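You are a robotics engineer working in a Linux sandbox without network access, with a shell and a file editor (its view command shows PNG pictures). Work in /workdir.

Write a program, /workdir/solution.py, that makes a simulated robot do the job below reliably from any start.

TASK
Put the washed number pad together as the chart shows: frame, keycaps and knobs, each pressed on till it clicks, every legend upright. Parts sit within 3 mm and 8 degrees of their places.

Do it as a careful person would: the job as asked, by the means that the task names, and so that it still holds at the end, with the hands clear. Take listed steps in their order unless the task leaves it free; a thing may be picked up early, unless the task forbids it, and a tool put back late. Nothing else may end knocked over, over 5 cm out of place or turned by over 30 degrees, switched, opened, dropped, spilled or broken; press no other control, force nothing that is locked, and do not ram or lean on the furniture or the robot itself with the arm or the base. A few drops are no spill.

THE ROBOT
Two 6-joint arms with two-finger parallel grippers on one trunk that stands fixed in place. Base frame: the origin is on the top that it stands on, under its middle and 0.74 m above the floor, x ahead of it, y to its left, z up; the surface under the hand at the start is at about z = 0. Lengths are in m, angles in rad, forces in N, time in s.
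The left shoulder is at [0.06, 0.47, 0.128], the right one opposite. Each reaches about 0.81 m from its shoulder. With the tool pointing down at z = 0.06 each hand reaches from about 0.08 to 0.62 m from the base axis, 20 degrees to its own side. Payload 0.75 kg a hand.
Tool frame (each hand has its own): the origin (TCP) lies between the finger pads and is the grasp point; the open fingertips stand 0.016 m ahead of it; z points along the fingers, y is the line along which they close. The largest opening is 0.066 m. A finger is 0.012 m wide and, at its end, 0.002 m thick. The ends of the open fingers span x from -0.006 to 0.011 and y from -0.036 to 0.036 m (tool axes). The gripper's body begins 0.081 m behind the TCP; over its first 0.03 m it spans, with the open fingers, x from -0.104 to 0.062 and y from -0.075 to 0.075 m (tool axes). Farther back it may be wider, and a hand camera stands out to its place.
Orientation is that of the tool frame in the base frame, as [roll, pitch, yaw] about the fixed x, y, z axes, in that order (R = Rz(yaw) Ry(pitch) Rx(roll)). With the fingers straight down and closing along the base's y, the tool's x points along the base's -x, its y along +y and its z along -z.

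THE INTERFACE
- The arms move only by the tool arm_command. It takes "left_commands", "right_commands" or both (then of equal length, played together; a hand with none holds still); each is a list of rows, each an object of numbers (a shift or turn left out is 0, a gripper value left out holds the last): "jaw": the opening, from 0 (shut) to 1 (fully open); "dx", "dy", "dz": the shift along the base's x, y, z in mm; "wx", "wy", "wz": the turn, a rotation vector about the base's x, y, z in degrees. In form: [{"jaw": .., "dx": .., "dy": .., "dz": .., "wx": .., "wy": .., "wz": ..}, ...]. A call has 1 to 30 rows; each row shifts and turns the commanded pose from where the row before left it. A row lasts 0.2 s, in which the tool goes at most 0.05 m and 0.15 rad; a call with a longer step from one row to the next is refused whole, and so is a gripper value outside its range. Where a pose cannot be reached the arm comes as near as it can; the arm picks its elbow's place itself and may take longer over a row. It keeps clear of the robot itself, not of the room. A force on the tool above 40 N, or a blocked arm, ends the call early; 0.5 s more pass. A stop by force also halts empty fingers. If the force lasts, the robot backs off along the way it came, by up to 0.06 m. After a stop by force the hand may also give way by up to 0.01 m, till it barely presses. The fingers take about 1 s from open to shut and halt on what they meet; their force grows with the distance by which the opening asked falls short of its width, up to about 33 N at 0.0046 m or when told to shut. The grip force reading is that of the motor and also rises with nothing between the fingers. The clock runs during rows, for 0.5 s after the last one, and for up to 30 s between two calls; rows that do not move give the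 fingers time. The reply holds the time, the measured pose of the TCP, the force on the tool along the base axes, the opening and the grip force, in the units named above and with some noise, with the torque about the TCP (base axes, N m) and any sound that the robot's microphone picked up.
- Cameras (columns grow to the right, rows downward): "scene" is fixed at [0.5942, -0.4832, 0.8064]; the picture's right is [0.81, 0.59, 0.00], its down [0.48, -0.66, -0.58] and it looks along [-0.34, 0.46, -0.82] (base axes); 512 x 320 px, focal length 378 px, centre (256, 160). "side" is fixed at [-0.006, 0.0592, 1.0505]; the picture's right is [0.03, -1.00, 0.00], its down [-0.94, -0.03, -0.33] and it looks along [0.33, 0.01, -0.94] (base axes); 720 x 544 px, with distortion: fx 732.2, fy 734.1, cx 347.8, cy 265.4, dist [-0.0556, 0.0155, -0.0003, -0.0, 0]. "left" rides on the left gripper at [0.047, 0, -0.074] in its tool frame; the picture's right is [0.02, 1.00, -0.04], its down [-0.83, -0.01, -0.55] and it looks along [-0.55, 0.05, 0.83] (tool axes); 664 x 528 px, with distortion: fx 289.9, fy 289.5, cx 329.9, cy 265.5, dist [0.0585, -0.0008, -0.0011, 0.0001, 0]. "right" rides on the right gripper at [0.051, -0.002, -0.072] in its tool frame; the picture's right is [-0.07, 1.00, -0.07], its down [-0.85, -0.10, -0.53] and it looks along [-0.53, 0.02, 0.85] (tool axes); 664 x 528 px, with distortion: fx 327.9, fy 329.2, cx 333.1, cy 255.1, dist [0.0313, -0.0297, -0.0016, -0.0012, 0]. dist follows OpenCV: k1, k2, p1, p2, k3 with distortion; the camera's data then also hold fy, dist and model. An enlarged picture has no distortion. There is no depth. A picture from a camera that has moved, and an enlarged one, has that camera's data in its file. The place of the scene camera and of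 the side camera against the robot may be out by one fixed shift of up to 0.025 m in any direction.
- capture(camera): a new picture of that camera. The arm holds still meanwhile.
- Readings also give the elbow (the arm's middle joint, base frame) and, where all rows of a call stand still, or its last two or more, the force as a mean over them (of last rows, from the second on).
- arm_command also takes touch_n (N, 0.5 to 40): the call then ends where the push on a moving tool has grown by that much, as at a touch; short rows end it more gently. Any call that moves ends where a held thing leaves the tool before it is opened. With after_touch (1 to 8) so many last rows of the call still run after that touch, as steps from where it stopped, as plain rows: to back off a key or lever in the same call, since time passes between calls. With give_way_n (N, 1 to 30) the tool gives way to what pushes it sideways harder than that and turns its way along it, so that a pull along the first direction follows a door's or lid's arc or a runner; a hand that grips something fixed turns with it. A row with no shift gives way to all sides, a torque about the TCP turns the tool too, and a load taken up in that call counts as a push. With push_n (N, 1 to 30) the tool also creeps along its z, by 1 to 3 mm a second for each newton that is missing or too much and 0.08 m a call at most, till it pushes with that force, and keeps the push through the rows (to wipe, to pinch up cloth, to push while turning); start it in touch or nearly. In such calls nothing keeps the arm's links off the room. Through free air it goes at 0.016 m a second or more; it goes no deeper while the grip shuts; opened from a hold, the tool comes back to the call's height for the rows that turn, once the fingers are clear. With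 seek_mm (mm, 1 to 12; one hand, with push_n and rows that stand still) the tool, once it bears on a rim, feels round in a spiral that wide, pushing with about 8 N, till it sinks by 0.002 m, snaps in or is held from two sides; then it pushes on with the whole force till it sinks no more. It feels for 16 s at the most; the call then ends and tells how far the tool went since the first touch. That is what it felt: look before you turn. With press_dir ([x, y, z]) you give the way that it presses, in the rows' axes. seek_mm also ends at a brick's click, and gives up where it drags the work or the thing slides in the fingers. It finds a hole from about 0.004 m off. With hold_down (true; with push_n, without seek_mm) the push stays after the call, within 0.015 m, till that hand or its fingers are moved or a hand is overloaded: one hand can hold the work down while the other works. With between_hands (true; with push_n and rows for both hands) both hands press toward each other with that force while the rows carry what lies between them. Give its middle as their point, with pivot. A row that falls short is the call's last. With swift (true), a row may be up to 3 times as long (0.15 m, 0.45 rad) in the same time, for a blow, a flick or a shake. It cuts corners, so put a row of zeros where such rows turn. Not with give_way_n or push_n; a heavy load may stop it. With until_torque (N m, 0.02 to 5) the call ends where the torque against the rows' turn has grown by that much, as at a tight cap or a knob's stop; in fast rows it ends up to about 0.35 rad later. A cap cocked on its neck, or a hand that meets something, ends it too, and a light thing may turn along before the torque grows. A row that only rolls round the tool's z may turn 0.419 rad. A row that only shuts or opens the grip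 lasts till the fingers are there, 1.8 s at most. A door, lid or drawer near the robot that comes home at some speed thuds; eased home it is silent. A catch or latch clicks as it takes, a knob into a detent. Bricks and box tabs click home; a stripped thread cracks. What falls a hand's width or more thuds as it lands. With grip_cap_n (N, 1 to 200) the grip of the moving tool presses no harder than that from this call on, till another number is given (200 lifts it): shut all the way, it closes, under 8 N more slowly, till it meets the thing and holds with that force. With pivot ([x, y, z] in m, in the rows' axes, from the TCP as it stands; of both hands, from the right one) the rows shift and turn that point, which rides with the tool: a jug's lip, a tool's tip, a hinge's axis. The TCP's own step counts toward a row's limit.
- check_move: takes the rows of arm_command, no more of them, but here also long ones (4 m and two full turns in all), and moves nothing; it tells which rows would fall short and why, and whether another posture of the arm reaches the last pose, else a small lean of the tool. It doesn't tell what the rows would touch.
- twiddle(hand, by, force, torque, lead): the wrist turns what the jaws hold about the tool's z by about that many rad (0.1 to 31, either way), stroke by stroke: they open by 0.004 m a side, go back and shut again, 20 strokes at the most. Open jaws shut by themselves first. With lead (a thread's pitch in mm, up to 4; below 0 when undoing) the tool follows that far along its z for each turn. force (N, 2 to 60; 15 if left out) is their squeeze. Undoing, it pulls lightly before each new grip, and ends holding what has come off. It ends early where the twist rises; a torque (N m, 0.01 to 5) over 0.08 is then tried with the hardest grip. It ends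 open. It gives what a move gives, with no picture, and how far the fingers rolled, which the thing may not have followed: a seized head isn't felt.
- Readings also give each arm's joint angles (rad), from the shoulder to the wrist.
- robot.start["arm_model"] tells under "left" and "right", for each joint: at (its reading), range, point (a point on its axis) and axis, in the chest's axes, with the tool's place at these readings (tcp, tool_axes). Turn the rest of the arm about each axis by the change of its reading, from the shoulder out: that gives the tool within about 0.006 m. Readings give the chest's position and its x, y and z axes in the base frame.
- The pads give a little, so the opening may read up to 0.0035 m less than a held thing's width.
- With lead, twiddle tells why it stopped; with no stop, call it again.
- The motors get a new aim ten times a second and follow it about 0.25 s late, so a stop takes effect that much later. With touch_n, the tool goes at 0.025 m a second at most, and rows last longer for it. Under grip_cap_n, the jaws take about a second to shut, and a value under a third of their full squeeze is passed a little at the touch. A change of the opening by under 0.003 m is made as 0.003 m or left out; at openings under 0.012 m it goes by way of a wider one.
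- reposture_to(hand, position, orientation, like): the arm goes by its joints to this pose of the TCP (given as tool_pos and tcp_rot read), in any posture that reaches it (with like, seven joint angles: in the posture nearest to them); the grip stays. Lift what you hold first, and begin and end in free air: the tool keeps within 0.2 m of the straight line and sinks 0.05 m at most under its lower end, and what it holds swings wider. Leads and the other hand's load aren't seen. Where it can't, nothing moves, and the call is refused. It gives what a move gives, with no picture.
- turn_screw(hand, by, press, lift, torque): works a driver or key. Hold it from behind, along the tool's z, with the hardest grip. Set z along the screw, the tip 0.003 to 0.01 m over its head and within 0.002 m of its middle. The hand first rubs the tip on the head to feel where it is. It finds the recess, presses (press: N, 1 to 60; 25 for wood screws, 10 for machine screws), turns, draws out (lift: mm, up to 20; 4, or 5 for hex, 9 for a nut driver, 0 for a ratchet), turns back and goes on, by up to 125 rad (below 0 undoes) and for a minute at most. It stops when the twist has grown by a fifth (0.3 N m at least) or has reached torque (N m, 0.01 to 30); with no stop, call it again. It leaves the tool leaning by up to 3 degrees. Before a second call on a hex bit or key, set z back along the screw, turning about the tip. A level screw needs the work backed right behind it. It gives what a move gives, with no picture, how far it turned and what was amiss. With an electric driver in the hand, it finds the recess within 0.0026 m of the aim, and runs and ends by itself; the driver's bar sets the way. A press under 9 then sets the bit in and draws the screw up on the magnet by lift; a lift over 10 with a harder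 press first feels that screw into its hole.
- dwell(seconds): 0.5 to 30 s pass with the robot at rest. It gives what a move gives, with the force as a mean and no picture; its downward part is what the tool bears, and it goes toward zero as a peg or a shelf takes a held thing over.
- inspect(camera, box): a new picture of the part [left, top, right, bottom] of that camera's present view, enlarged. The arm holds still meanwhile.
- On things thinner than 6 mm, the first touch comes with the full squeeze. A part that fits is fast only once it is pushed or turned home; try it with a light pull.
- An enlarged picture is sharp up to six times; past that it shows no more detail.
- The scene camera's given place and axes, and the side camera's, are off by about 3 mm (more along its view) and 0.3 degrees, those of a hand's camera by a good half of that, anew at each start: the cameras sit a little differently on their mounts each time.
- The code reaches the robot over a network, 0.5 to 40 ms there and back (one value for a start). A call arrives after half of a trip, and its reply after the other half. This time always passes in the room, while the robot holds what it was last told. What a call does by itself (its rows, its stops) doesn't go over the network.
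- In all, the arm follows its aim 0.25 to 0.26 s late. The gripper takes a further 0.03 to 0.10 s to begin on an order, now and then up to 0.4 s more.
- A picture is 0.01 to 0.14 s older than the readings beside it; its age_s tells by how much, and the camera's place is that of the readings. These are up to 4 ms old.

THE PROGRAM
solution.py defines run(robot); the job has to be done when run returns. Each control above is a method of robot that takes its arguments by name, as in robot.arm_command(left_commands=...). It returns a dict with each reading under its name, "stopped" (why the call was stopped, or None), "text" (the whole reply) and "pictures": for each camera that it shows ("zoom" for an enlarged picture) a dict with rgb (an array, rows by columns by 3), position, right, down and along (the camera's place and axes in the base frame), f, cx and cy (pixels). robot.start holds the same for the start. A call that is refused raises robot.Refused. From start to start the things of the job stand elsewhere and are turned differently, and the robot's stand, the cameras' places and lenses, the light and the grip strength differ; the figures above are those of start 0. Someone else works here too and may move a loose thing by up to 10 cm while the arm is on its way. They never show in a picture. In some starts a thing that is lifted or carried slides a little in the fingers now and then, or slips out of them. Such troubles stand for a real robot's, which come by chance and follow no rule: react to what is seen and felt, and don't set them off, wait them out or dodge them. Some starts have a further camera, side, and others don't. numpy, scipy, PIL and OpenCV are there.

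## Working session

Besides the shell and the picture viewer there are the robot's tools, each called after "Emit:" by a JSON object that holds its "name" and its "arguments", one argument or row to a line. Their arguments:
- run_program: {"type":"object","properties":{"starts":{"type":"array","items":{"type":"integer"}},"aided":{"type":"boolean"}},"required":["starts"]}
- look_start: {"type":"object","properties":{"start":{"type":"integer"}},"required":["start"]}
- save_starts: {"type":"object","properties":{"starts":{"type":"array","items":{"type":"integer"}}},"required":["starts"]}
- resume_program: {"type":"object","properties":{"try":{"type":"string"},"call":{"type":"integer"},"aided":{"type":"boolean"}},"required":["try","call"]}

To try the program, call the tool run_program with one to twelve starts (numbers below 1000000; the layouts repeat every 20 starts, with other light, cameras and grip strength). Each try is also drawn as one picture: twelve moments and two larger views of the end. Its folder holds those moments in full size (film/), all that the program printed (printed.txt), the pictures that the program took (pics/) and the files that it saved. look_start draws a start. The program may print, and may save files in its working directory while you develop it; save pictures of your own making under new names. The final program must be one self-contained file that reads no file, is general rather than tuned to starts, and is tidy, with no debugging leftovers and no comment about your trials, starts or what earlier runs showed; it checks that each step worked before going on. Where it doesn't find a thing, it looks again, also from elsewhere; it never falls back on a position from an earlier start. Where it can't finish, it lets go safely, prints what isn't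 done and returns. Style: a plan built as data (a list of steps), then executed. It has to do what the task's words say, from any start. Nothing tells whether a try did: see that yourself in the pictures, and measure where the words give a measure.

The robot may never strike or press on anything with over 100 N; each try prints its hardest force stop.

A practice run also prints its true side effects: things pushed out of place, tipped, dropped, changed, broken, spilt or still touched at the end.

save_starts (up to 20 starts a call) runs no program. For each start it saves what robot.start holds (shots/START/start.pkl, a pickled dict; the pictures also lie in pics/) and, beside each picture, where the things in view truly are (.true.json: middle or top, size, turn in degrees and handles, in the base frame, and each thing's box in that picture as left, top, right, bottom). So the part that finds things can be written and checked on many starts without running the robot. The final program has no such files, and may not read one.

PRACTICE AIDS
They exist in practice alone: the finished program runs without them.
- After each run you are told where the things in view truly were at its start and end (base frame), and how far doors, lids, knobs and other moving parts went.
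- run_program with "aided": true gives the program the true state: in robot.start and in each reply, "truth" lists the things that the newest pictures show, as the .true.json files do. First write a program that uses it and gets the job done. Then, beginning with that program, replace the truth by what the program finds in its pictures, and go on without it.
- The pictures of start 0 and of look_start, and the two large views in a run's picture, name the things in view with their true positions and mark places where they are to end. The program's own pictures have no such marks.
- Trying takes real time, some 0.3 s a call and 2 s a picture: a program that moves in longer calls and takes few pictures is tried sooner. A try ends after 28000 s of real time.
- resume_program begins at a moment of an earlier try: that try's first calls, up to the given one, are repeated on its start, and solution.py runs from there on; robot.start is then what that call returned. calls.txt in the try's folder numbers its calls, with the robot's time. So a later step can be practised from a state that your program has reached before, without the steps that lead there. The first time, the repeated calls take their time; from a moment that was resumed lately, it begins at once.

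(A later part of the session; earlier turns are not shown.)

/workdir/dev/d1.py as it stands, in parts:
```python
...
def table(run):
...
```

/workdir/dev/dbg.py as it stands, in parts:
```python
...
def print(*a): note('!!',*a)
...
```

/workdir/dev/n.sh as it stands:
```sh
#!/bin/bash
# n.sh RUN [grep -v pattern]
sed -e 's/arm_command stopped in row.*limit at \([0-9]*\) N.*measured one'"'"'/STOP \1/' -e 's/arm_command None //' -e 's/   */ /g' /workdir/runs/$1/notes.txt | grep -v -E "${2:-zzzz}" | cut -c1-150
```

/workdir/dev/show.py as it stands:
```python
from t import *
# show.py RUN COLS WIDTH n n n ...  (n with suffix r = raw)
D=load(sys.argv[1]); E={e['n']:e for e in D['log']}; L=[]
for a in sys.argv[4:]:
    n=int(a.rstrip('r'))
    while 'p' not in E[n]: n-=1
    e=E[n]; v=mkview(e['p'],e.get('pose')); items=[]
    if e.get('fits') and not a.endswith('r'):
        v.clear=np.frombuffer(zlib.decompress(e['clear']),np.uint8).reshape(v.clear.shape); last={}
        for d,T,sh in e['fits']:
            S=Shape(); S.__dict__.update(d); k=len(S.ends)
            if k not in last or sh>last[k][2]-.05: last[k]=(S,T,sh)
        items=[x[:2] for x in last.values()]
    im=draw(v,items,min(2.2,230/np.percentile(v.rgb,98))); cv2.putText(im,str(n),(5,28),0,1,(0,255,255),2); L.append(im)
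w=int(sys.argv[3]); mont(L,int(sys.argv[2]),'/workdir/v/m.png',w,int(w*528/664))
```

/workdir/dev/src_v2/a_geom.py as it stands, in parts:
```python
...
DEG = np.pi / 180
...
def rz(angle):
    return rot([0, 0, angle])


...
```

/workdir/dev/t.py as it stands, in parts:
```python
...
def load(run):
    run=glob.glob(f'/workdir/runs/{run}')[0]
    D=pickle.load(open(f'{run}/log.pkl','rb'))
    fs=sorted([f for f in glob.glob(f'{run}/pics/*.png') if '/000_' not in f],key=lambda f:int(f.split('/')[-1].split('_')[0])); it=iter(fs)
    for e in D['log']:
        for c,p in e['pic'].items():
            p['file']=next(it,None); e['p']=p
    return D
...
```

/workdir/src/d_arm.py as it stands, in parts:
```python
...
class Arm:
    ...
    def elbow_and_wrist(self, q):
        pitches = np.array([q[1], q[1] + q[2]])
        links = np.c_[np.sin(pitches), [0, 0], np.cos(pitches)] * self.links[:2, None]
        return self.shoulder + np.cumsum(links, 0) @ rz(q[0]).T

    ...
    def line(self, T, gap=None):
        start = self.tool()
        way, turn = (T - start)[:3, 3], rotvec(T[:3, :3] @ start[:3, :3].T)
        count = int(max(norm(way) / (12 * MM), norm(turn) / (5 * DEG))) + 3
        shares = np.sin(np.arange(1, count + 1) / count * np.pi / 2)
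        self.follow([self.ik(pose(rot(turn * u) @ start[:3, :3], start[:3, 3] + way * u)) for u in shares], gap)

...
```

```bash
cd /workdir; dev/n.sh 013_start16 'see True|pad True|see False|pad False' | head -150; echo; dev/n.sh 013_start10 'see True|pad True' | tail -22
```

```text
[115] cal [-1.9 0.5 -0.0 3.8 -0.6 -5.0 1.0 0.5 -0.0 -2.0 -0.3 1.6] [3.2 5.2 7.0] -1.58 -2.12 n 12 rms [1.4 1.2 1.4 1.7 1.7 0.5]
[115] stock missing [] s 0.95
[115] choose left at [248.0 156.0 -12.9] pt [-41.9 23.7 1.5] lean 0 cost 0.00 1.01 None
[125] settle [0.2 0.9 -1.5] -> [-0.4 -0.9 0.3] [0.1 -0.4 -0.4] 2
[126] gap 0.00 7.70
[136] settle [-2.4 -0.1 0.2] -> [-0.0 0.3 -0.1] [-0.4 0.1 0.7] 1
[139] settle [0.1 -0.3 0.3] -> [0.1 -0.3 0.3] [-0.3 0.3 -0.5] 0
[140] down [-0.6 0.6 2.3 0.2 0.7 0.6] F [-15.9 -1.1 0.3]
[141] down [-0.3 1.2 1.9 0.4 0.4 0.6] F [4.8 1.6 10.3]
[142] down [-0.3 1.2 1.5 0.4 0.4 0.6] F [6.6 2.8 12.1]
[143] down [-0.3 1.2 1.5 0.4 0.4 0.6] F [7.0 3.9 11.7]
[144] gap 12.20 11.50
[148] on_seat True [-0.5 0.5 2.4 0.4 0.5 -0.3]
[148] mode 2
[148] -- push 22 29 -135 62
[154] settle [-0.3 -2.6 -1.0] -> [-0.0 0.8 -0.6] [-0.9 0.1 0.4] 2
[155] press 4 [0.2 0.2 3.2] F [14.8 0.7 17.1] False
[157] on_seat True [0.2 0.1 1.9 0.0 0.5 -0.1]
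[158] press 10 [-0.6 -0.4 1.4] F [9.1 0.7 18.6] False
[159] ['heard: snap']
[159] press 17 [-0.9 -0.1 0.6] F [16.9 0.2 26.7] True
[161] on_seat True [0.5 0.0 2.2 0.0 0.3 -0.1]
[165] on_seat False [0.8 1.5 3.3 -0.8 -0.1 0.2]
[165] choose right at [292.8 -323.8 -12.9] pt [0.0 0.0 6.2] lean 0 cost 0.00 0.44 None
[174] settle [-1.3 -0.5 -1.0] -> [0.2 -0.6 -0.1] [0.1 -0.2 0.1] 1
[176] gap 0.00 14.20
[183] -- dip (0, 0)
[186] on_seat False [-1.5 -0.5 12.7 0.0 -0.4 -0.0]
[189] settle [0.3 -1.5 -1.2] -> [-0.0 -0.3 0.0] [0.4 -0.2 0.1] 3
[190] down [-0.3 0.2 8.6 -0.0 -0.2 -0.1] F [15.4 -0.9 0.3]
[191] press 0 [0.6 -0.0 2.5] F [0.4 -1.0 10.8] False
[191] rel [-0.6 0.2 6.0 0.1 0.2 -0.1]
[192] press 2 [0.6 -0.0 2.4] F [8.6 0.8 13.6] False
[192] rel [-0.7 0.2 5.9 0.1 0.2 -0.1]
[194] on_seat True [-0.7 0.2 6.1 0.2 0.4 -0.0]
[194] -- dip (1.2, 0)
[197] on_seat False [0.7 -0.3 12.4 -0.1 0.1 0.1]
[200] settle [0.2 -0.5 -0.9] -> [0.2 0.1 0.5] [-0.4 0.1 -0.2] 3
[201] down [0.0 -0.0 9.7 0.1 0.8 0.1] F [9.6 0.3 1.3]
[202] press 0 [0.5 0.2 2.9] F [-2.5 -0.5 7.8] False
[202] rel [0.5 -0.1 6.3 0.1 0.7 0.1]
[203] press 2 [0.4 0.2 2.6] F [-13.3 0.7 6.5] False
[203] rel [0.7 -0.1 6.1 0.1 0.6 0.1]
[205] on_seat True [-0.5 0.2 6.3 -0.0 0.7 -0.2]
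[205] -- dip (0, -1.2)
[208] on_seat False [-0.2 -0.1 11.5 0.5 0.2 -0.1]
[211] settle [-1.2 -0.1 0.0] -> [-0.0 0.1 -0.6] [-0.1 0.4 0.1] 3
[212] down [-0.4 -0.7 7.9 0.6 0.7 -0.0] F [18.0 -1.1 -0.5]
[213] press 0 [0.2 -0.5 3.9] F [-11.5 -0.5 3.8] False
[213] rel [-0.2 -0.6 7.3 0.4 0.6 -0.1]
[214] press 2 [0.1 -0.6 4.1] F [2.4 -0.7 10.0] False
[214] rel [-0.1 -0.6 7.6 0.4 0.6 -0.1]
[216] on_seat True [-0.5 -0.2 7.4 0.4 0.7 -0.1]
[216] -- dip (-1.8, 0)
[219] on_seat False [-0.1 -1.0 13.7 -0.0 0.0 -0.4]
[225] settle [1.2 1.6 -2.2] -> [0.1 0.5 1.4] [0.3 -0.2 0.4] 6
[226] down [-2.3 0.2 9.3 -0.2 -0.1 -0.4] F [-0.9 -1.9 4.9]
[227] press 0 [0.4 -0.2 4.4] F [2.8 -0.4 17.4] False
[227] rel [-2.1 0.3 7.9 -0.1 0.0 -0.3]
[228] press 2 [0.5 -0.2 4.4] F [2.6 -1.1 18.7] False
[228] rel [-2.3 0.3 7.9 -0.0 0.4 -0.1]
[230] on_seat False [-1.3 0.2 8.3 0.0 0.4 0.4]
[230] -- dip (0, 1.8)
[233] on_seat False [-1.1 0.3 11.5 -0.0 0.1 0.0]
[240] settle [1.4 -1.2 -0.0] -> [-0.2 -0.3 0.2] [-0.6 0.4 0.0] 7
[241] down [0.4 1.5 7.5 0.3 0.9 0.0] F [19.5 0.9 -0.8]
[242] press 0 [-0.5 0.2 3.2] F [-16.0 1.1 3.1] False
[242] rel [0.4 1.5 6.7 0.2 0.6 0.1]
[243] press 2 [-0.4 0.3 3.1] F [-3.7 1.8 7.5] False
[243] rel [0.3 1.5 6.6 0.2 0.6 0.2]
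[245] on_seat True [-0.5 0.2 6.4 0.2 0.5 0.1]
[245] -- dip (2.5, 0)
[248] on_seat False [3.8 1.8 13.1 0.1 -0.1 -0.2]
[249] settle [-1.6 1.5 -1.6] -> [-0.1 -0.0 0.1] [-0.2 0.2 0.2] 1
[250] down [3.0 -0.3 8.5 0.3 0.4 -0.2] F [13.9 -1.7 -0.3]
[251] press 0 [-0.5 0.2 4.9] F [-10.2 -0.7 6.7] False
[251] rel [2.8 -0.3 8.4 0.3 0.4 -0.3]
[252] press 2 [-0.3 0.1 4.9] F [-16.0 0.6 7.4] False
[252] rel [2.7 -0.2 8.4 0.4 0.6 -0.2]
[254] on_seat False [1.7 -0.1 8.6 0.0 0.6 -0.1]
[254] -- dip (0, -2.5)
[257] on_seat False [0.1 -2.4 13.8 0.9 0.2 -0.5]
[264] settle [-0.1 0.1 -2.3] -> [-0.4 -0.4 -0.1] [-0.3 0.9 0.5] 7
[265] down [-0.8 -2.2 10.4 0.8 0.3 -0.4] F [-15.3 -0.3 -0.4]
[266] press 0 [0.7 0.7 5.2] F [-4.6 1.3 11.8] False
[266] rel [-0.9 -3.0 8.7 0.2 0.4 0.2]
[267] press 2 [0.8 0.6 5.2] F [5.0 0.6 15.9] False
[267] rel [-1.0 -2.9 8.7 0.2 0.4 0.2]
[269] on_seat False [-1.1 -2.8 8.7 0.2 0.2 0.4]
[269] -- dip (0, 0)
[272] on_seat False [-0.0 -1.4 13.3 -0.0 -0.5 0.2]
[274] settle [1.4 -0.2 -1.8] -> [-0.0 0.1 -0.4] [0.2 0.1 0.0] 2
[275] down [-0.3 0.4 7.3 0.2 0.4 -0.1] F [16.5 0.8 0.0]
[276] press 0 [0.4 -0.1 3.0] F [-9.3 -0.4 5.2] False
[276] rel [-0.5 0.2 6.5 0.2 0.4 -0.1]
[277] press 4 [0.6 -0.0 2.8] F [3.9 -0.2 10.7] False
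[277] rel [-0.6 0.2 6.3 0.2 0.5 -0.1]
[278] press 8 [0.6 -0.2 2.5] F [9.6 0.5 16.4] False
[278] rel [-0.6 0.3 6.0 0.3 0.5 0.0]
[279] press 12 [0.3 -0.2 2.5] F [-0.7 2.1 16.1] False
[279] rel [-0.3 0.3 6.0 0.3 0.5 0.0]
[280] ['heard: snap']
[280] press 16 [0.5 -0.1 1.6] F [12.2 0.6 21.1] True
[280] rel [-0.5 0.2 5.1 0.3 0.5 0.0]
[282] on_seat True [-0.7 0.1 5.2 0.1 0.7 0.1]
[283] gap 17.70 16.60
[287] on_seat False [-0.2 -0.0 8.9 -0.3 0.1 0.6]
[290] choose left at [127.7 -54.1 -12.9] pt [0.0 0.0 5.7] lean 0 cost 1.35 1.16 None
[296] settle [0.6 -0.1 -1.0] -> [-0.2 0.4 -0.3] [-0.3 -0.2 0.2] 1
[297] gap 0.00 15.60
[303] on_seat False [-1.0 0.1 38.2 0.0 0.4 -150.6]
[303] -- dip (0, 0)
[306] on_seat False [-0.2 -1.2 21.7 0.4 1.1 -149.7]
[308] settle [1.2 -0.3 -2.6] -> [0.4 -0.0 -0.4] [-0.2 0.6 -0.3] 2
[309] down [-0.2 -0.5 15.5 -0.7 0.4 0.5] F [3.8 -1.1 4.1]
[310] press 0 [1.2 -0.7 -0.7] F [-8.9 -1.1 15.9] False
[310] rel [-1.3 0.6 10.6 -0.1 0.5 -0.1]
[311] press 2 [0.6 -1.1 -7.2] F [-1.2 0.7 14.8] False
[311] rel [-0.7 1.0 4.2 0.1 -0.1 0.0]
[312] STOP 40]
[312] press 5 [0.4 -1.1 -10.1] F [-7.7 -0.4 -0.8] False
[312] rel [-0.4 1.0 1.3 0.1 -0.1 0.1]
[313] press 9 [0.4 -1.0 -10.3] F [10.1 -0.1 16.0] False
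[313] rel [-0.5 0.9 1.1 0.2 0.2 0.2]
[314] press 13 [0.4 -0.9 -10.4] F [2.8 -0.3 18.1] False
[314] rel [-0.6 0.8 1.0 0.1 0.4 -0.1]
[315] press 17 [0.4 -0.9 -10.5] F [12.0 -1.3 23.1] False
[315] rel [-0.6 0.8 0.9 0.1 0.4 -0.1]
[316] press 21 [0.4 -0.9 -10.5] F [-6.0 -1.4 21.0] False
[316] rel [-0.6 0.7 0.8 0.0 0.6 -0.1]
[317] STOP 40]
[317] press 25 [0.2 -1.1 -10.2] F [-5.2 -0.3 1.1] False
[317] rel [-0.4 1.0 1.2 0.1 0.6 -0.1]
[318] press 29 [0.4 -0.8 -10.6] F [3.9 -0.5 28.3] False
[318] rel [-0.6 0.6 0.8 0.1 0.6 -0.1]
[320] on_seat False [1.3 -0.4 0.0 1.9 -0.6 -150.2]
[321] gap 18.10 18.50
[324] Traceback (most recent call last):
 File "solution.py", line 1536, in run
 try: _run(SPY)
 ~~~~^^^^^
 File "solution.py", line 1497, in run
 J.let_go(K,grip); J.look_over(arm,K); J.on_seat(K)
 ~~~~~~~~~~~^^^^^^^
 File "solution.py", line 1353, in look_over
 raise Trouble(f"{part.name} isn't on its seat")
<run_path>.Trouble: left knob isn't on its seat

[324] !! Traceback (most recent call last):
 File "solution.py", line 1536, in run

 File "solution.py", line 627, in drive
 self.send(aims, gap)
 ~~~~~~~~~^^^^^^^^^^^
 File "solution.py", line 619, in send
 raise Trouble(f"the {self.name} arm stopped: {self.reading['stopped'] or 'out of reach'}")
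<run_path>.Trouble: the left arm stopped: out of reach

[160] !! height)
 ~~~~~~~~~~^^^^^^^^^^^^^^^^^^^^^^^^^^^^^^^
 File "solution.py", line 1556, in g
 r=f(self,*a,**k)
 File "solution.py", line 672, in nudge
 self.drive([shift(*axes @ best * u) @ self.aim for u in (0.5, 0.8, 0.95, 1)])
 ~~~~~~~~~~^^^^^^^^^^^^^^^^^^^^^^^^^^^^^^^^^^^^^^^^^^^^^^^^^^^^^^^^^^^^^^^^^^^
 File "solution.py", line 627, in drive
 self.send(aims, gap)
 ~~~~~~~~~^^^^^^^^^^^
 File "solution.py", line 619, in send
 raise Trouble(f"the {self.name} arm stopped: {self.reading['stopped'] or 'out of reach'}")
<run_path>.Trouble: the left arm stopped: out of reach

[160] real 218.28 cpu 35.79
```

```bash
cd /workdir; dev/n.sh 013_start17 'see True|pad True|File|\^\^' | tail -n +8;  dev/n.sh 013_start18 'see True|pad True|File|\^\^' | tail -n +8
```

```text
[145] down [0.0 0.5 3.2 -0.4 1.6 -0.8] F [13.2 -2.3 6.1]
[146] down [-0.1 0.5 3.3 -0.6 2.0 -0.7] F [9.5 -2.8 13.0]
[147] down [-0.1 0.5 3.5 -0.9 2.2 -0.8] F [-0.0 -2.4 15.3]
[148] down [-0.1 0.5 3.5 -0.9 2.2 -0.9] F [-7.9 -2.7 17.1]
[149] gap 12.20 11.90
[153] on_seat True [0.9 0.6 2.6 0.3 -0.6 -0.1]
[153] mode 0
[153] -- push 0 54 -90 0
[161] settle [-0.9 -0.2 -3.5] -> [-1.2 0.8 -2.7] [0.9 0.5 0.1] 4
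[162] press 4 [1.3 0.8 8.2] F [-28.5 2.7 28.2] False
[163] see False [0.0 0.0 0.0 0.0 0.0 0.0] share 0.52
[164] pad False [0.0 0.0 0.0 0.0 0.0 0.0] share 0.08
[164] on_seat False [5.4 -2.9 9.5 0.2 -0.7 2.2]
[165] press 10 [1.3 0.8 8.2] F [-2.9 1.9 37.1] False
[166] STOP 40]
[166] press 17 [1.6 0.4 8.5] F [-4.1 -0.7 1.5] False
[167] STOP 40]
[167] press 24 [1.4 0.5 8.5] F [-9.7 -0.8 1.7] False
[168] see False [0.0 0.0 0.0 0.0 0.0 0.0] share 0.53
[169] pad False [0.0 0.0 0.0 0.0 0.0 0.0] share 0.17
[169] on_seat False [5.4 -2.9 9.5 0.2 -0.7 2.2]
[170] STOP 41]
[170] press 29 [1.3 0.6 8.5] F [-5.1 -0.1 1.6] False
[173] see False [0.0 0.0 0.0 0.0 0.0 0.0] share 0.42
[174] on_seat False [0.1 3.8 4.4 -0.0 -0.6 -2.2]
[174] -- push 44 66 -135 0
[182] settle [-1.6 -2.2 -5.3] -> [-1.8 -1.0 -3.4] [1.5 1.2 0.5] 4
[183] STOP 40]
[183] press 4 [0.1 1.9 9.3] F [8.4 -0.9 5.0] False
[184] see False [0.0 0.0 0.0 0.0 0.0 0.0] share 0.00
[185] pad False [0.0 0.0 0.0 0.0 0.0 0.0] share 0.17
[185] on_seat False [1.9 -4.2 10.0 0.2 -0.7 -0.9]
[186] press 10 [-0.2 2.1 9.1] F [-13.3 1.5 20.0] False
[187] press 17 [-0.2 2.1 9.0] F [-14.6 1.9 26.0] False
[188] press 24 [-0.1 2.1 9.0] F [-10.3 1.0 32.4] False
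[189] see False [0.0 0.0 0.0 0.0 0.0 0.0] share 0.17
[190] pad False [0.0 0.0 0.0 0.0 0.0 0.0] share 0.17
[190] on_seat False [1.9 -4.2 10.0 0.2 -0.7 -0.9]
[191] STOP 40]
[191] press 29 [-0.1 1.9 9.2] F [2.5 -0.4 3.8] False
[195] on_seat False [2.1 2.5 4.4 1.3 -0.9 0.0]
[195] -- push -44 -45 45 0
[200] ['left hand out of reach, approached as far as the arm can: row 1 (row 1: the arm is stretched; short by 0.018 m and 0.0 rad)']
[200] Traceback (most recent call last):
 try: _run(SPY)
 if push(*p): break
 J.move(arm,hover(tool(3)),gap*MM); J.see_pad(arm,F); arm.line(tool(7)); arm.settle(tool(6),0.8*MM,1.5*MM,tries=4)
 r=f(self,*a,**k)
 n=SPY.n; p=k.get('point',TIP); b=self.miss(T,p); _settle(self,T,*a,**k); note(' settle',b/MM,'->',self.miss(T,p)/MM,rotvec(T[:3,:3]@self.tool()[:3,:3
 self.nudge(way, point, sideways / height)
 r=f(self,*a,**k)
 self.drive([shift(*axes @ best * u) @ self.aim for u in (0.5, 0.8, 0.95, 1)])
 self.send(aims, gap)
 raise Trouble(f"the {self.name} arm stopped: {self.reading['stopped'] or 'out of reach'}")
<run_path>.Trouble: the left arm stopped: out of reach

[200] !! height)
 r=f(self,*a,**k)
 self.drive([shift(*axes @ best * u) @ self.aim for u in (0.5, 0.8, 0.95, 1)])
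 self.send(aims, gap)
 raise Trouble(f"the {self.name} arm stopped: {self.reading['stopped'] or 'out of reach'}")
<run_path>.Trouble: the left arm stopped: out of reach

[200] real 251.05 cpu 35.75
[144] down [-0.3 -0.0 2.1 0.1 -0.0 0.2] F [-4.6 0.4 3.6]
[145] down [0.3 0.2 1.2 0.2 -0.3 0.2] F [9.1 0.9 12.2]
[146] down [0.3 0.2 1.2 0.2 -0.3 0.2] F [9.0 0.7 12.4]
[147] down [0.4 0.2 1.1 0.4 -0.4 0.1] F [11.8 0.5 12.5]
[148] gap 12.20 12.20
[152] on_seat True [-0.9 0.4 2.2 0.1 0.1 0.1]
[152] mode 0
[152] -- push 0 54 -90 0
[157] settle [-0.9 0.8 -2.3] -> [0.1 0.4 0.0] [0.1 -0.1 -0.2] 1
[158] press 4 [-0.8 -0.5 -0.3] F [4.0 0.6 9.8] False
[159] see False [0.0 0.0 0.0 0.0 0.0 0.0] share 0.47
[160] pad False [0.0 0.0 0.0 0.0 0.0 0.0] share 0.33
[160] on_seat False [3.5 -1.3 -0.5 -0.2 0.6 0.1]
[161] press 10 [-0.8 -0.5 -0.7] F [10.8 0.3 18.9] False
[162] press 17 [-0.8 -0.6 -0.7] F [1.8 -0.0 21.2] False
[163] press 24 [-0.8 -0.6 -0.8] F [20.0 -0.7 32.5] False
[164] see False [0.0 0.0 0.0 0.0 0.0 0.0] share 0.45
[165] pad False [0.0 0.0 0.0 0.0 0.0 0.0] share 0.50
[165] on_seat False [3.5 -1.3 -0.5 -0.2 0.6 0.1]
[166] STOP 40]
[166] press 29 [-0.4 -0.7 -0.5] F [7.8 -0.3 2.9] False
[170] on_seat True [1.1 0.1 1.4 -0.3 0.8 -0.6]
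[170] -- push 44 66 -135 0
[171] check_move None ['left hand would fall short: row 19, 20 (row 19: the arm is stretched; short by 0.004 m and 0.035 rad; no clear posture reaches
[172] check_move None ['left hand would fall short: row 19, 21 (row 19: the arm is stretched; short by 0.006 m and 0.035 rad; no clear posture reaches
[173] check_move None ['left hand would fall short: row 20 (row 20: the arm is stretched; short by 0.006 m and 0.035 rad; no clear posture reaches the
[174] check_move None ['left hand would fall short: row 20 (row 20: the arm is stretched; short by 0.007 m and 0.035 rad; no clear posture reaches the
[174] Traceback (most recent call last):
 try: _run(SPY)
 if push(*p): break
 J.move(arm,hover(tool(3)),gap*MM); J.see_pad(arm,F); arm.line(tool(7)); arm.settle(tool(6),0.8*MM,1.5*MM,tries=4)
 raise Trouble(f"the {arm.name} arm has no free way")
<run_path>.Trouble: the left arm has no free way

[174] !! Traceback (most recent call last):
 try: _run(SPY)
 if push(*p): break
 J.move(arm,hover(tool(3)),gap*MM); J.see_pad(arm,F); arm.line(tool(7)); arm.settle(tool(6),0.8*MM,1.5*MM,tries=4)
 raise Trouble(f"the {arm.name} arm has no free way")
<run_path>.Trouble: the left arm has no free way

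[174] real 220.05 cpu 35.27
```

```bash
cd /workdir; dev/n.sh 013_start17 | sed -n '14,30p'; cd dev; python3 show.py 013_start17 3 520 153 157 163; cp ../v/m.png ../v/m1.png; python3 show.py 013_start16 3 520 160 164 165 194 282 287 306 320 324; cp ../v/m.png ../v/m2.png; python3 -c "
import cv2,numpy as np; cv2.imwrite('../v/m.png',np.vstack([cv2.imread('../v/m1.png'),cv2.imread('../v/m2.png')]))"
```

```text
[144] settle [-0.1 1.4 -7.5] -> [0.6 -0.2 0.6] [1.5 0.1 0.6] 6
[145] down [0.0 0.5 3.2 -0.4 1.6 -0.8] F [13.2 -2.3 6.1]
[146] down [-0.1 0.5 3.3 -0.6 2.0 -0.7] F [9.5 -2.8 13.0]
[147] down [-0.1 0.5 3.5 -0.9 2.2 -0.8] F [-0.0 -2.4 15.3]
[148] down [-0.1 0.5 3.5 -0.9 2.2 -0.9] F [-7.9 -2.7 17.1]
[149] gap 12.20 11.90
[152] see True [0.9 0.9 2.1 0.1 -0.7 -0.1] share 0.89
[153] pad True [0.1 0.3 -0.1 -0.2 -0.1 -0.1] share 1.00
[153] on_seat True [0.9 0.6 2.6 0.3 -0.6 -0.1]
[153] mode 0
[153] -- push 0 54 -90 0
[156] pad True [-4.4 3.7 -6.9 0.1 0.1 -2.3] share 0.62
[161] settle [-0.9 -0.2 -3.5] -> [-1.2 0.8 -2.7] [0.9 0.5 0.1] 4
[162] press 4 [1.3 0.8 8.2] F [-28.5 2.7 28.2] False
[163] see False [0.0 0.0 0.0 0.0 0.0 0.0] share 0.52
[164] pad False [0.0 0.0 0.0 0.0 0.0 0.0] share 0.08
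[164] on_seat False [5.4 -2.9 9.5 0.2 -0.7 2.2]
```

View /workdir/v/m.png

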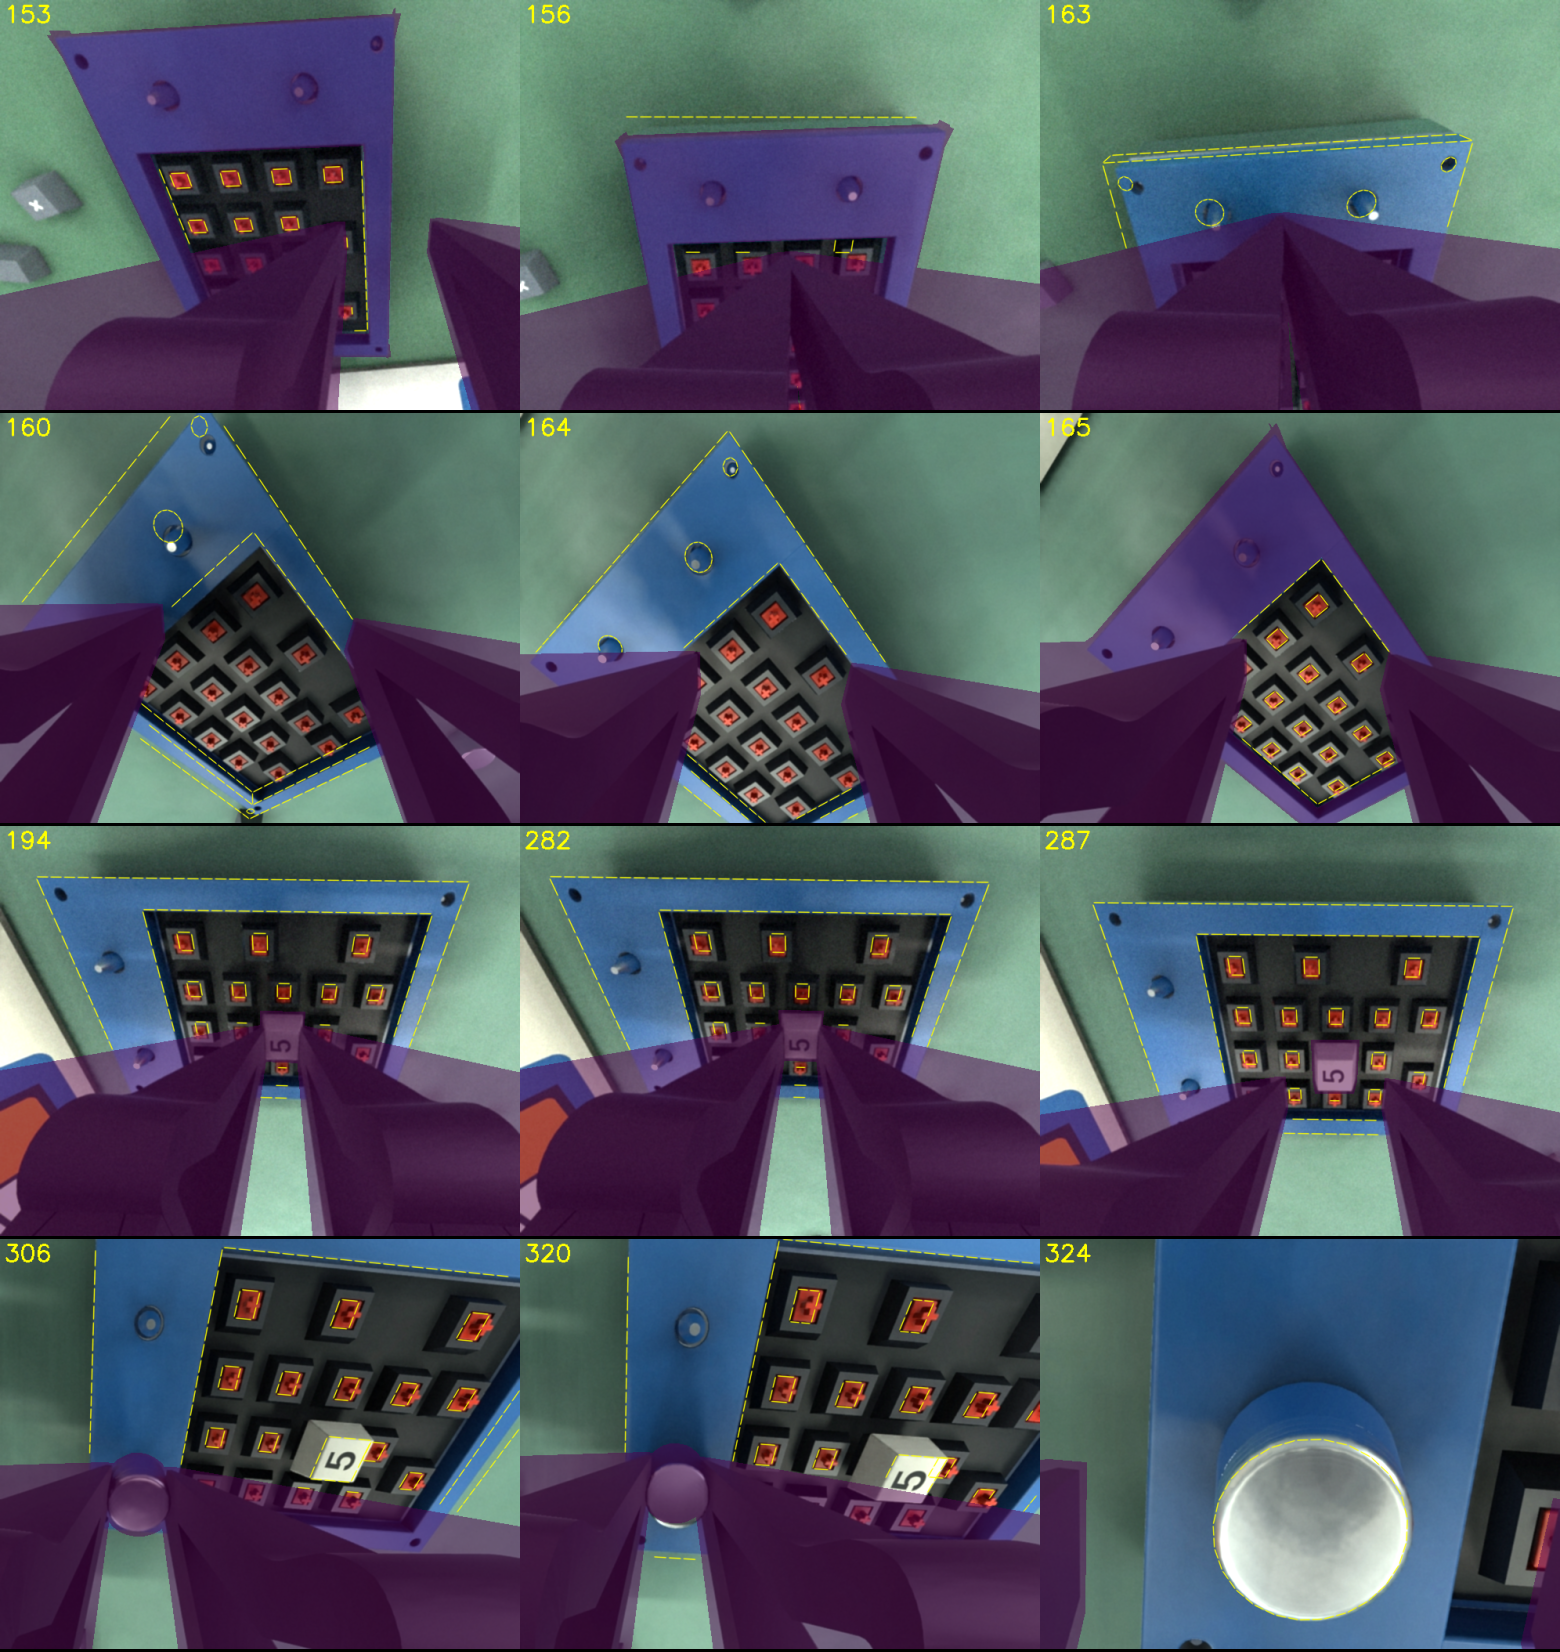

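```bash
cd /workdir/dev && cat > d2.py <<'EOF'
from d1 import *
rows=[];k=0
W,H=1600,150; runs=['012_start2','012_start4','013_start2','013_start16']
im=np.full((H*8,W,3),255,np.uint8)
for run in runs:
    T=table(run)
    for a,L in T.items():
        for i,r in enumerate(L):
            if r['n']<14: continue
            arm=r['arm']; e,w=arm.elbow_and_wrist(r['q'])-arm.shoulder; ax=rz(r['q'][0])[:,0]
            last=r['Q'][-1]-r['Q'][-4]
            free=r['p'][2]>0.045
            for j in (1,2):
                if free and abs(r['dq'][j])>0.5*DEG and abs(last[j])>0.3*DEG and last[j]*r['dq'][j]>0:
                    rows.append((k,j,last[j]>0,e@ax,(w-e)@ax,r['lag'][j]/DEG,i/len(L),abs(last[j])/DEG))
        k+=1
R=np.array(rows,float)
for j in (1,2):
    S=R[R[:,1]==j]; up=S[:,2:3]; X=np.c_[np.ones(len(S)),S[:,3],S[:,4]]; A=np.c_[X*up,X*(1-up)]
    c=np.linalg.lstsq(A,S[:,5],rcond=None)[0]; res=S[:,5]-A@c; print(j,'high',c[:3],'low',c[3:],res.std())
    for s,r in zip(S,res): cv2.circle(im,(int(s[6]*W),int(s[0]*H+H/2-r*50)),4,[(0,0,255),(255,0,0)][j-1],-1 if s[2] else 1)
for k in range(8): cv2.line(im,(0,k*H+H//2),(W,k*H+H//2),(0,0,0)); cv2.line(im,(0,k*H),(W,k*H),(0,200,0))
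cv2.imwrite('../v/m1.png',im)
EOF
python3 d2.py; ./n.sh 013_start2 | sed -n '/choose left at .119/,$p' | grep -E "see|pad"; ./n.sh 013_start16 | sed -n '/choose left at .127/,$p' | grep -E " see| pad"; ./n.sh 013_start2 | grep -E "^\[(26[0-9]|27[0-7])\] see"; ./n.sh 013_start16 | grep -E "^\[(1[78][0-9])\] see"
```

```text
[323] see True [0.3 -0.0 0.8 0.0 0.0 0.0] share 0.82
[332] see True [1.9 0.5 -2.8 0.0 0.0 0.0] share 0.63
[333] pad True [1.1 -0.7 2.5 1.2 0.1 -0.3] share 0.80
[335] see True [-0.2 -0.0 0.3 0.0 0.0 0.0] share 0.56
[336] pad True [0.4 0.1 0.1 -0.1 -0.6 0.1] share 0.75
[347] see False [0.0 0.0 0.0 0.0 0.0 0.0] share 0.48
[348] pad True [-0.0 -0.2 1.2 -1.3 0.4 0.3] share 0.76
[352] see True [-2.1 -0.8 5.2 0.0 0.0 0.0] share 0.60
[353] pad True [-0.2 0.2 -2.2 0.0 -0.7 -0.2] share 0.76
[293] see True [-0.4 -2.5 -2.7 0.0 0.0 0.0] share 0.79
[302] see True [2.3 -0.7 -3.3 0.0 0.0 0.0] share 0.72
[303] pad True [-0.3 -0.4 0.4 0.0 -0.4 0.4] share 0.71
[305] see True [-0.2 0.2 0.5 0.0 0.0 0.0] share 0.70
[306] pad True [0.3 0.3 2.3 -0.9 -0.0 -0.2] share 0.71
[319] see False [0.0 0.0 0.0 0.0 0.0 0.0] share 0.38
[320] pad True [-0.4 0.2 0.2 0.3 0.9 0.1] share 0.71
[324] see False [0.0 0.0 0.0 0.0 0.0 0.0] share 0.48
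[262] see True [1.0 2.1 -0.1 0.6 0.3 -0.6] share 0.94
[266] see True [0.2 0.4 0.6 0.6 -0.1 0.0] share 0.78
[268] see True [-0.4 0.1 -0.1 0.4 0.1 -0.1] share 0.69
[273] see True [-0.1 0.2 0.3 1.9 0.9 -0.2] share 0.79
[276] see True [-0.0 -0.0 -0.1 0.1 0.0 -0.1] share 0.83
[171] see True [3.3 -0.2 1.8 0.4 -0.3 -0.5] share 0.95
[175] see True [0.5 -0.4 -0.0 -0.2 -1.0 -0.1] share 0.86
[177] see True [-0.1 0.2 0.3 -0.2 0.1 -0.4] share 0.81
[182] see True [1.6 0.1 0.8 -0.1 -1.7 -0.3] share 0.85
[185] see True [-0.0 0.0 -0.0 0.0 -0.1 -0.0] share 0.86Traceback (most recent call last):
  File "/workdir/dev/d2.py", line 11, in <module>
    last=r['Q'][-1]-r['Q'][-4]
                    ~~~~~~^^^^
IndexError: index -4 is out of bounds for axis 0 with size 2
```

View /workdir/v/m1.png

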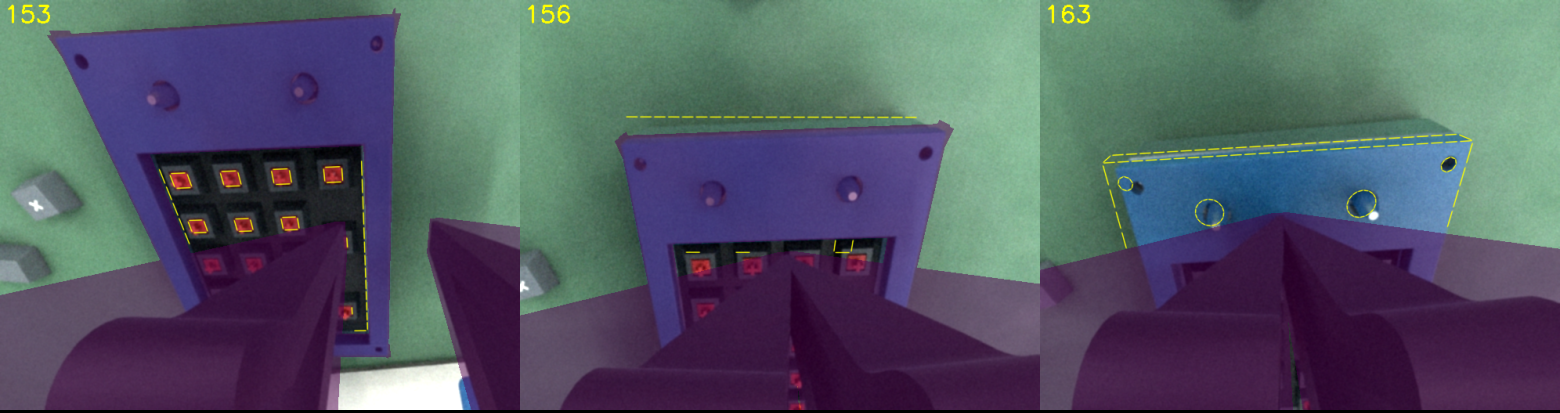

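```bash
cd /workdir/dev && sed -i "s/if r\['n'\]<14: continue/if r['n']<14 or len(r['Q'])<4: continue/" d2.py && python3 d2.py && python3 show.py 013_start2 4 420 323r 332r 335r 352r && cp ../v/m.png ../v/m2.png && python3 show.py 013_start16 4 420 293r 302r 305r 319r && python3 -c "
import cv2,numpy as np; cv2.imwrite('../v/m.png',np.vstack([cv2.imread('../v/m2.png'),cv2.imread('../v/m.png')]))"
```

```text
1 high [  7.705  -1.335 -27.118] low [  6.07   -5.225 -26.811] 0.5597875607323901
2 high [ 0.471 -0.556  3.159] low [-6.14  -1.878 24.01 ] 1.3791470591452135
```

View /workdir/v/m1.png

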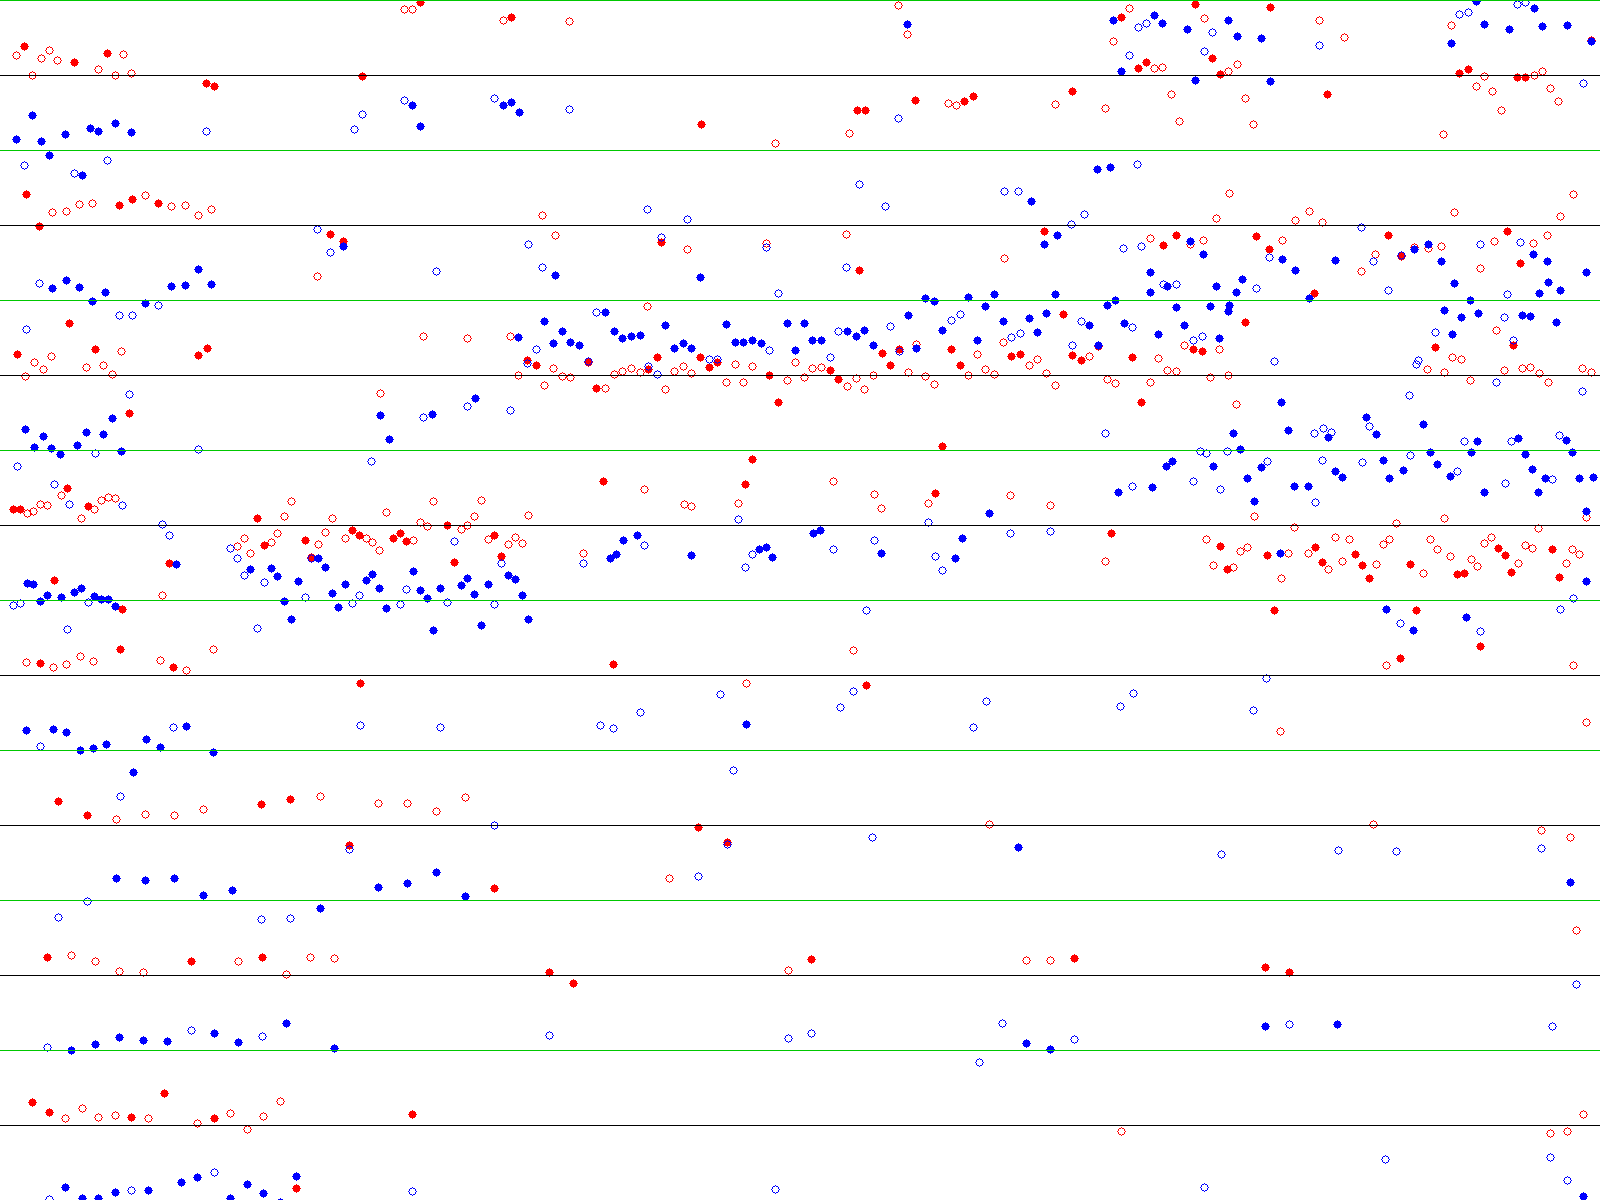

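View /workdir/v/m.png

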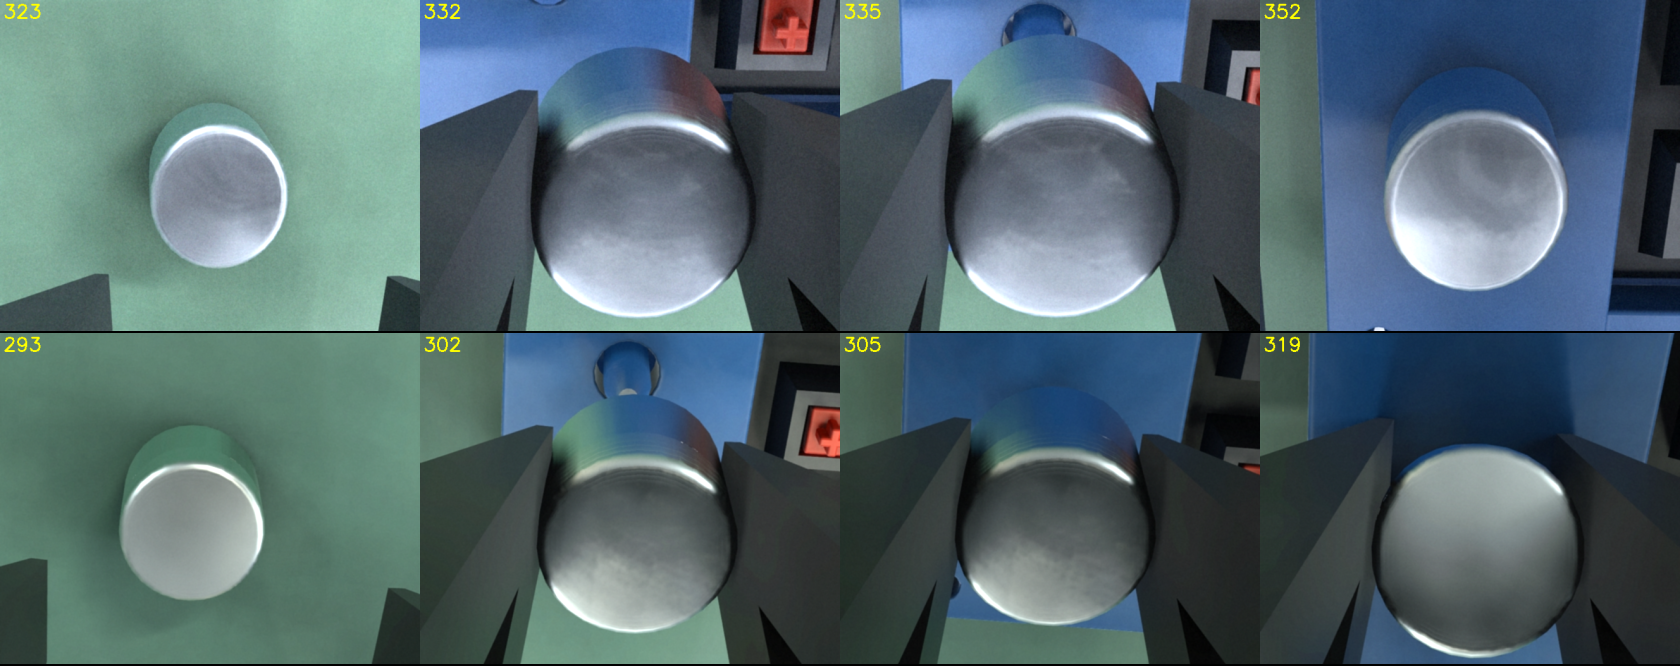

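```bash
cd /workdir/dev && cat > d2.py <<'EOF'
from d1 import *
rows=[];k=0
runs=[r.split('/')[-1] for r in sorted(glob.glob('/workdir/runs/01[23]_*'))]
for run in runs:
    T=table(run); D=load(run)
    for a,L in T.items():
        stop=min([e['n'] for e in D['log'] if e['read'].get('stopped')]+[1e9])
        for i,r in enumerate(L):
            if r['n']<14 or len(r['Q'])<4 or r['n']>=stop: continue
            arm=r['arm']; e,w=arm.elbow_and_wrist(r['q'])-arm.shoulder; ax=rz(r['q'][0])[:,0]
            last=r['Q'][-1]-r['Q'][-4]
            free=r['p'][2]>0.045
            for j in (0,1,2,4):
                if free and abs(r['dq'][j])>0.5*DEG and abs(last[j])>0.3*DEG and last[j]*r['dq'][j]>0:
                    rows.append((k,j,last[j]>0,w@ax,1/np.sin(r['q'][2]),r['lag'][j]/DEG,abs(last[j])/DEG))
        k+=1
R=np.array(rows,float)
for j in (0,1,2,4):
    S=R[R[:,1]==j]; up=S[:,2:3]; X=np.c_[np.ones(len(S)),S[:,3]]; A=np.c_[X,X*(up-.5)]
    c=np.linalg.lstsq(A,S[:,5],rcond=None)[0]; res=S[:,5]-A@c; print(j,len(S),'mid',c[:2],'slack',c[2:],'rms',res.std())
    print('   per arm mid',np.array([res[S[:,0]==i].mean() for i in range(k)]).round(2))
    print('   per arm slack',np.array([res[(S[:,0]==i)&(S[:,2]==1)].mean()-res[(S[:,0]==i)&(S[:,2]==0)].mean() for i in range(k)]).round(2))
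    print('   by speed',[(lo,round(float((res*(S[:,2]*2-1))[(S[:,6]>lo)&(S[:,6]<hi)].mean()*2),2)) for lo,hi in((0,1),(1,2),(2,4),(4,50))])
EOF
python3 d2.py
```

```text
0 176 mid [ 0.03  -0.077] slack [0.316 0.041] rms 0.13223684420920698
   per arm mid [ 0.04  0.03 -0.01 -0.01 -0.06 -0.02 -0.02  0.02  0.06  0.06 -0.04  0.    0.03 -0.04 -0.02 -0.04]
   per arm slack [-0.01 -0.01 -0.12 -0.05 -0.02  0.21 -0.08  0.11 -0.02  0.17 -0.08  0.1  -0.05  0.07 -0.05 -0.11]
   by speed [(0, -0.04), (1, -0.1), (2, -0.01), (4, 0.04)]
1 244 mid [ 0.277 -3.46 ] slack [0.754 3.292] rms 0.19321227233181662
   per arm mid [-0.03  0.03  0.01  0.06 -0.04  0.09 -0.04 -0.05  0.02  0.09 -0.05 -0.04 -0.   -0.03 -0.    0.02]
   per arm slack [ 0.04 -0.09  0.27 -0.26 -0.02 -0.04 -0.01  0.12  0.08 -0.13  0.11  0.16  0.   -0.22  0.21 -0.23]
   by speed [(0, -0.07), (1, 0.02), (2, 0.06), (4, 0.03)]
2 273 mid [-0.422 -0.011] slack [ 1.265 -0.756] rms 0.31215604283387494
   per arm mid [-0.02  0.   -0.08  0.02  0.14 -0.01  0.06  0.01 -0.07 -0.1  -0.04 -0.02  0.02  0.07 -0.06  0.07]
   per arm slack [ 0.19  0.15  0.32 -0.36  0.08  0.22 -0.08 -0.07  0.11 -0.08 -0.05  0.02 -0.12 -0.01  0.22 -0.3 ]
   by speed [(0, -0.09), (1, -0.09), (2, 0.19), (4, 0.1)]
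4 219 mid [-0.207  0.432] slack [ 0.68  -0.414] rms 0.24948904822534043
   per arm mid [-0.07 -0.05  0.09 -0.05 -0.09  0.    0.02  0.02  0.06  0.05  0.    0.    0.02 -0.08  0.11 -0.09]
   per arm slack [ 0.08 -0.14  0.05 -0.    0.08 -0.14  0.13  0.02  0.   -0.07  0.01  0.04 -0.1  -0.15  0.13  0.09]
   by speed [(0, -0.13), (1, -0.02), (2, 0.11), (4, 0.09)]
```

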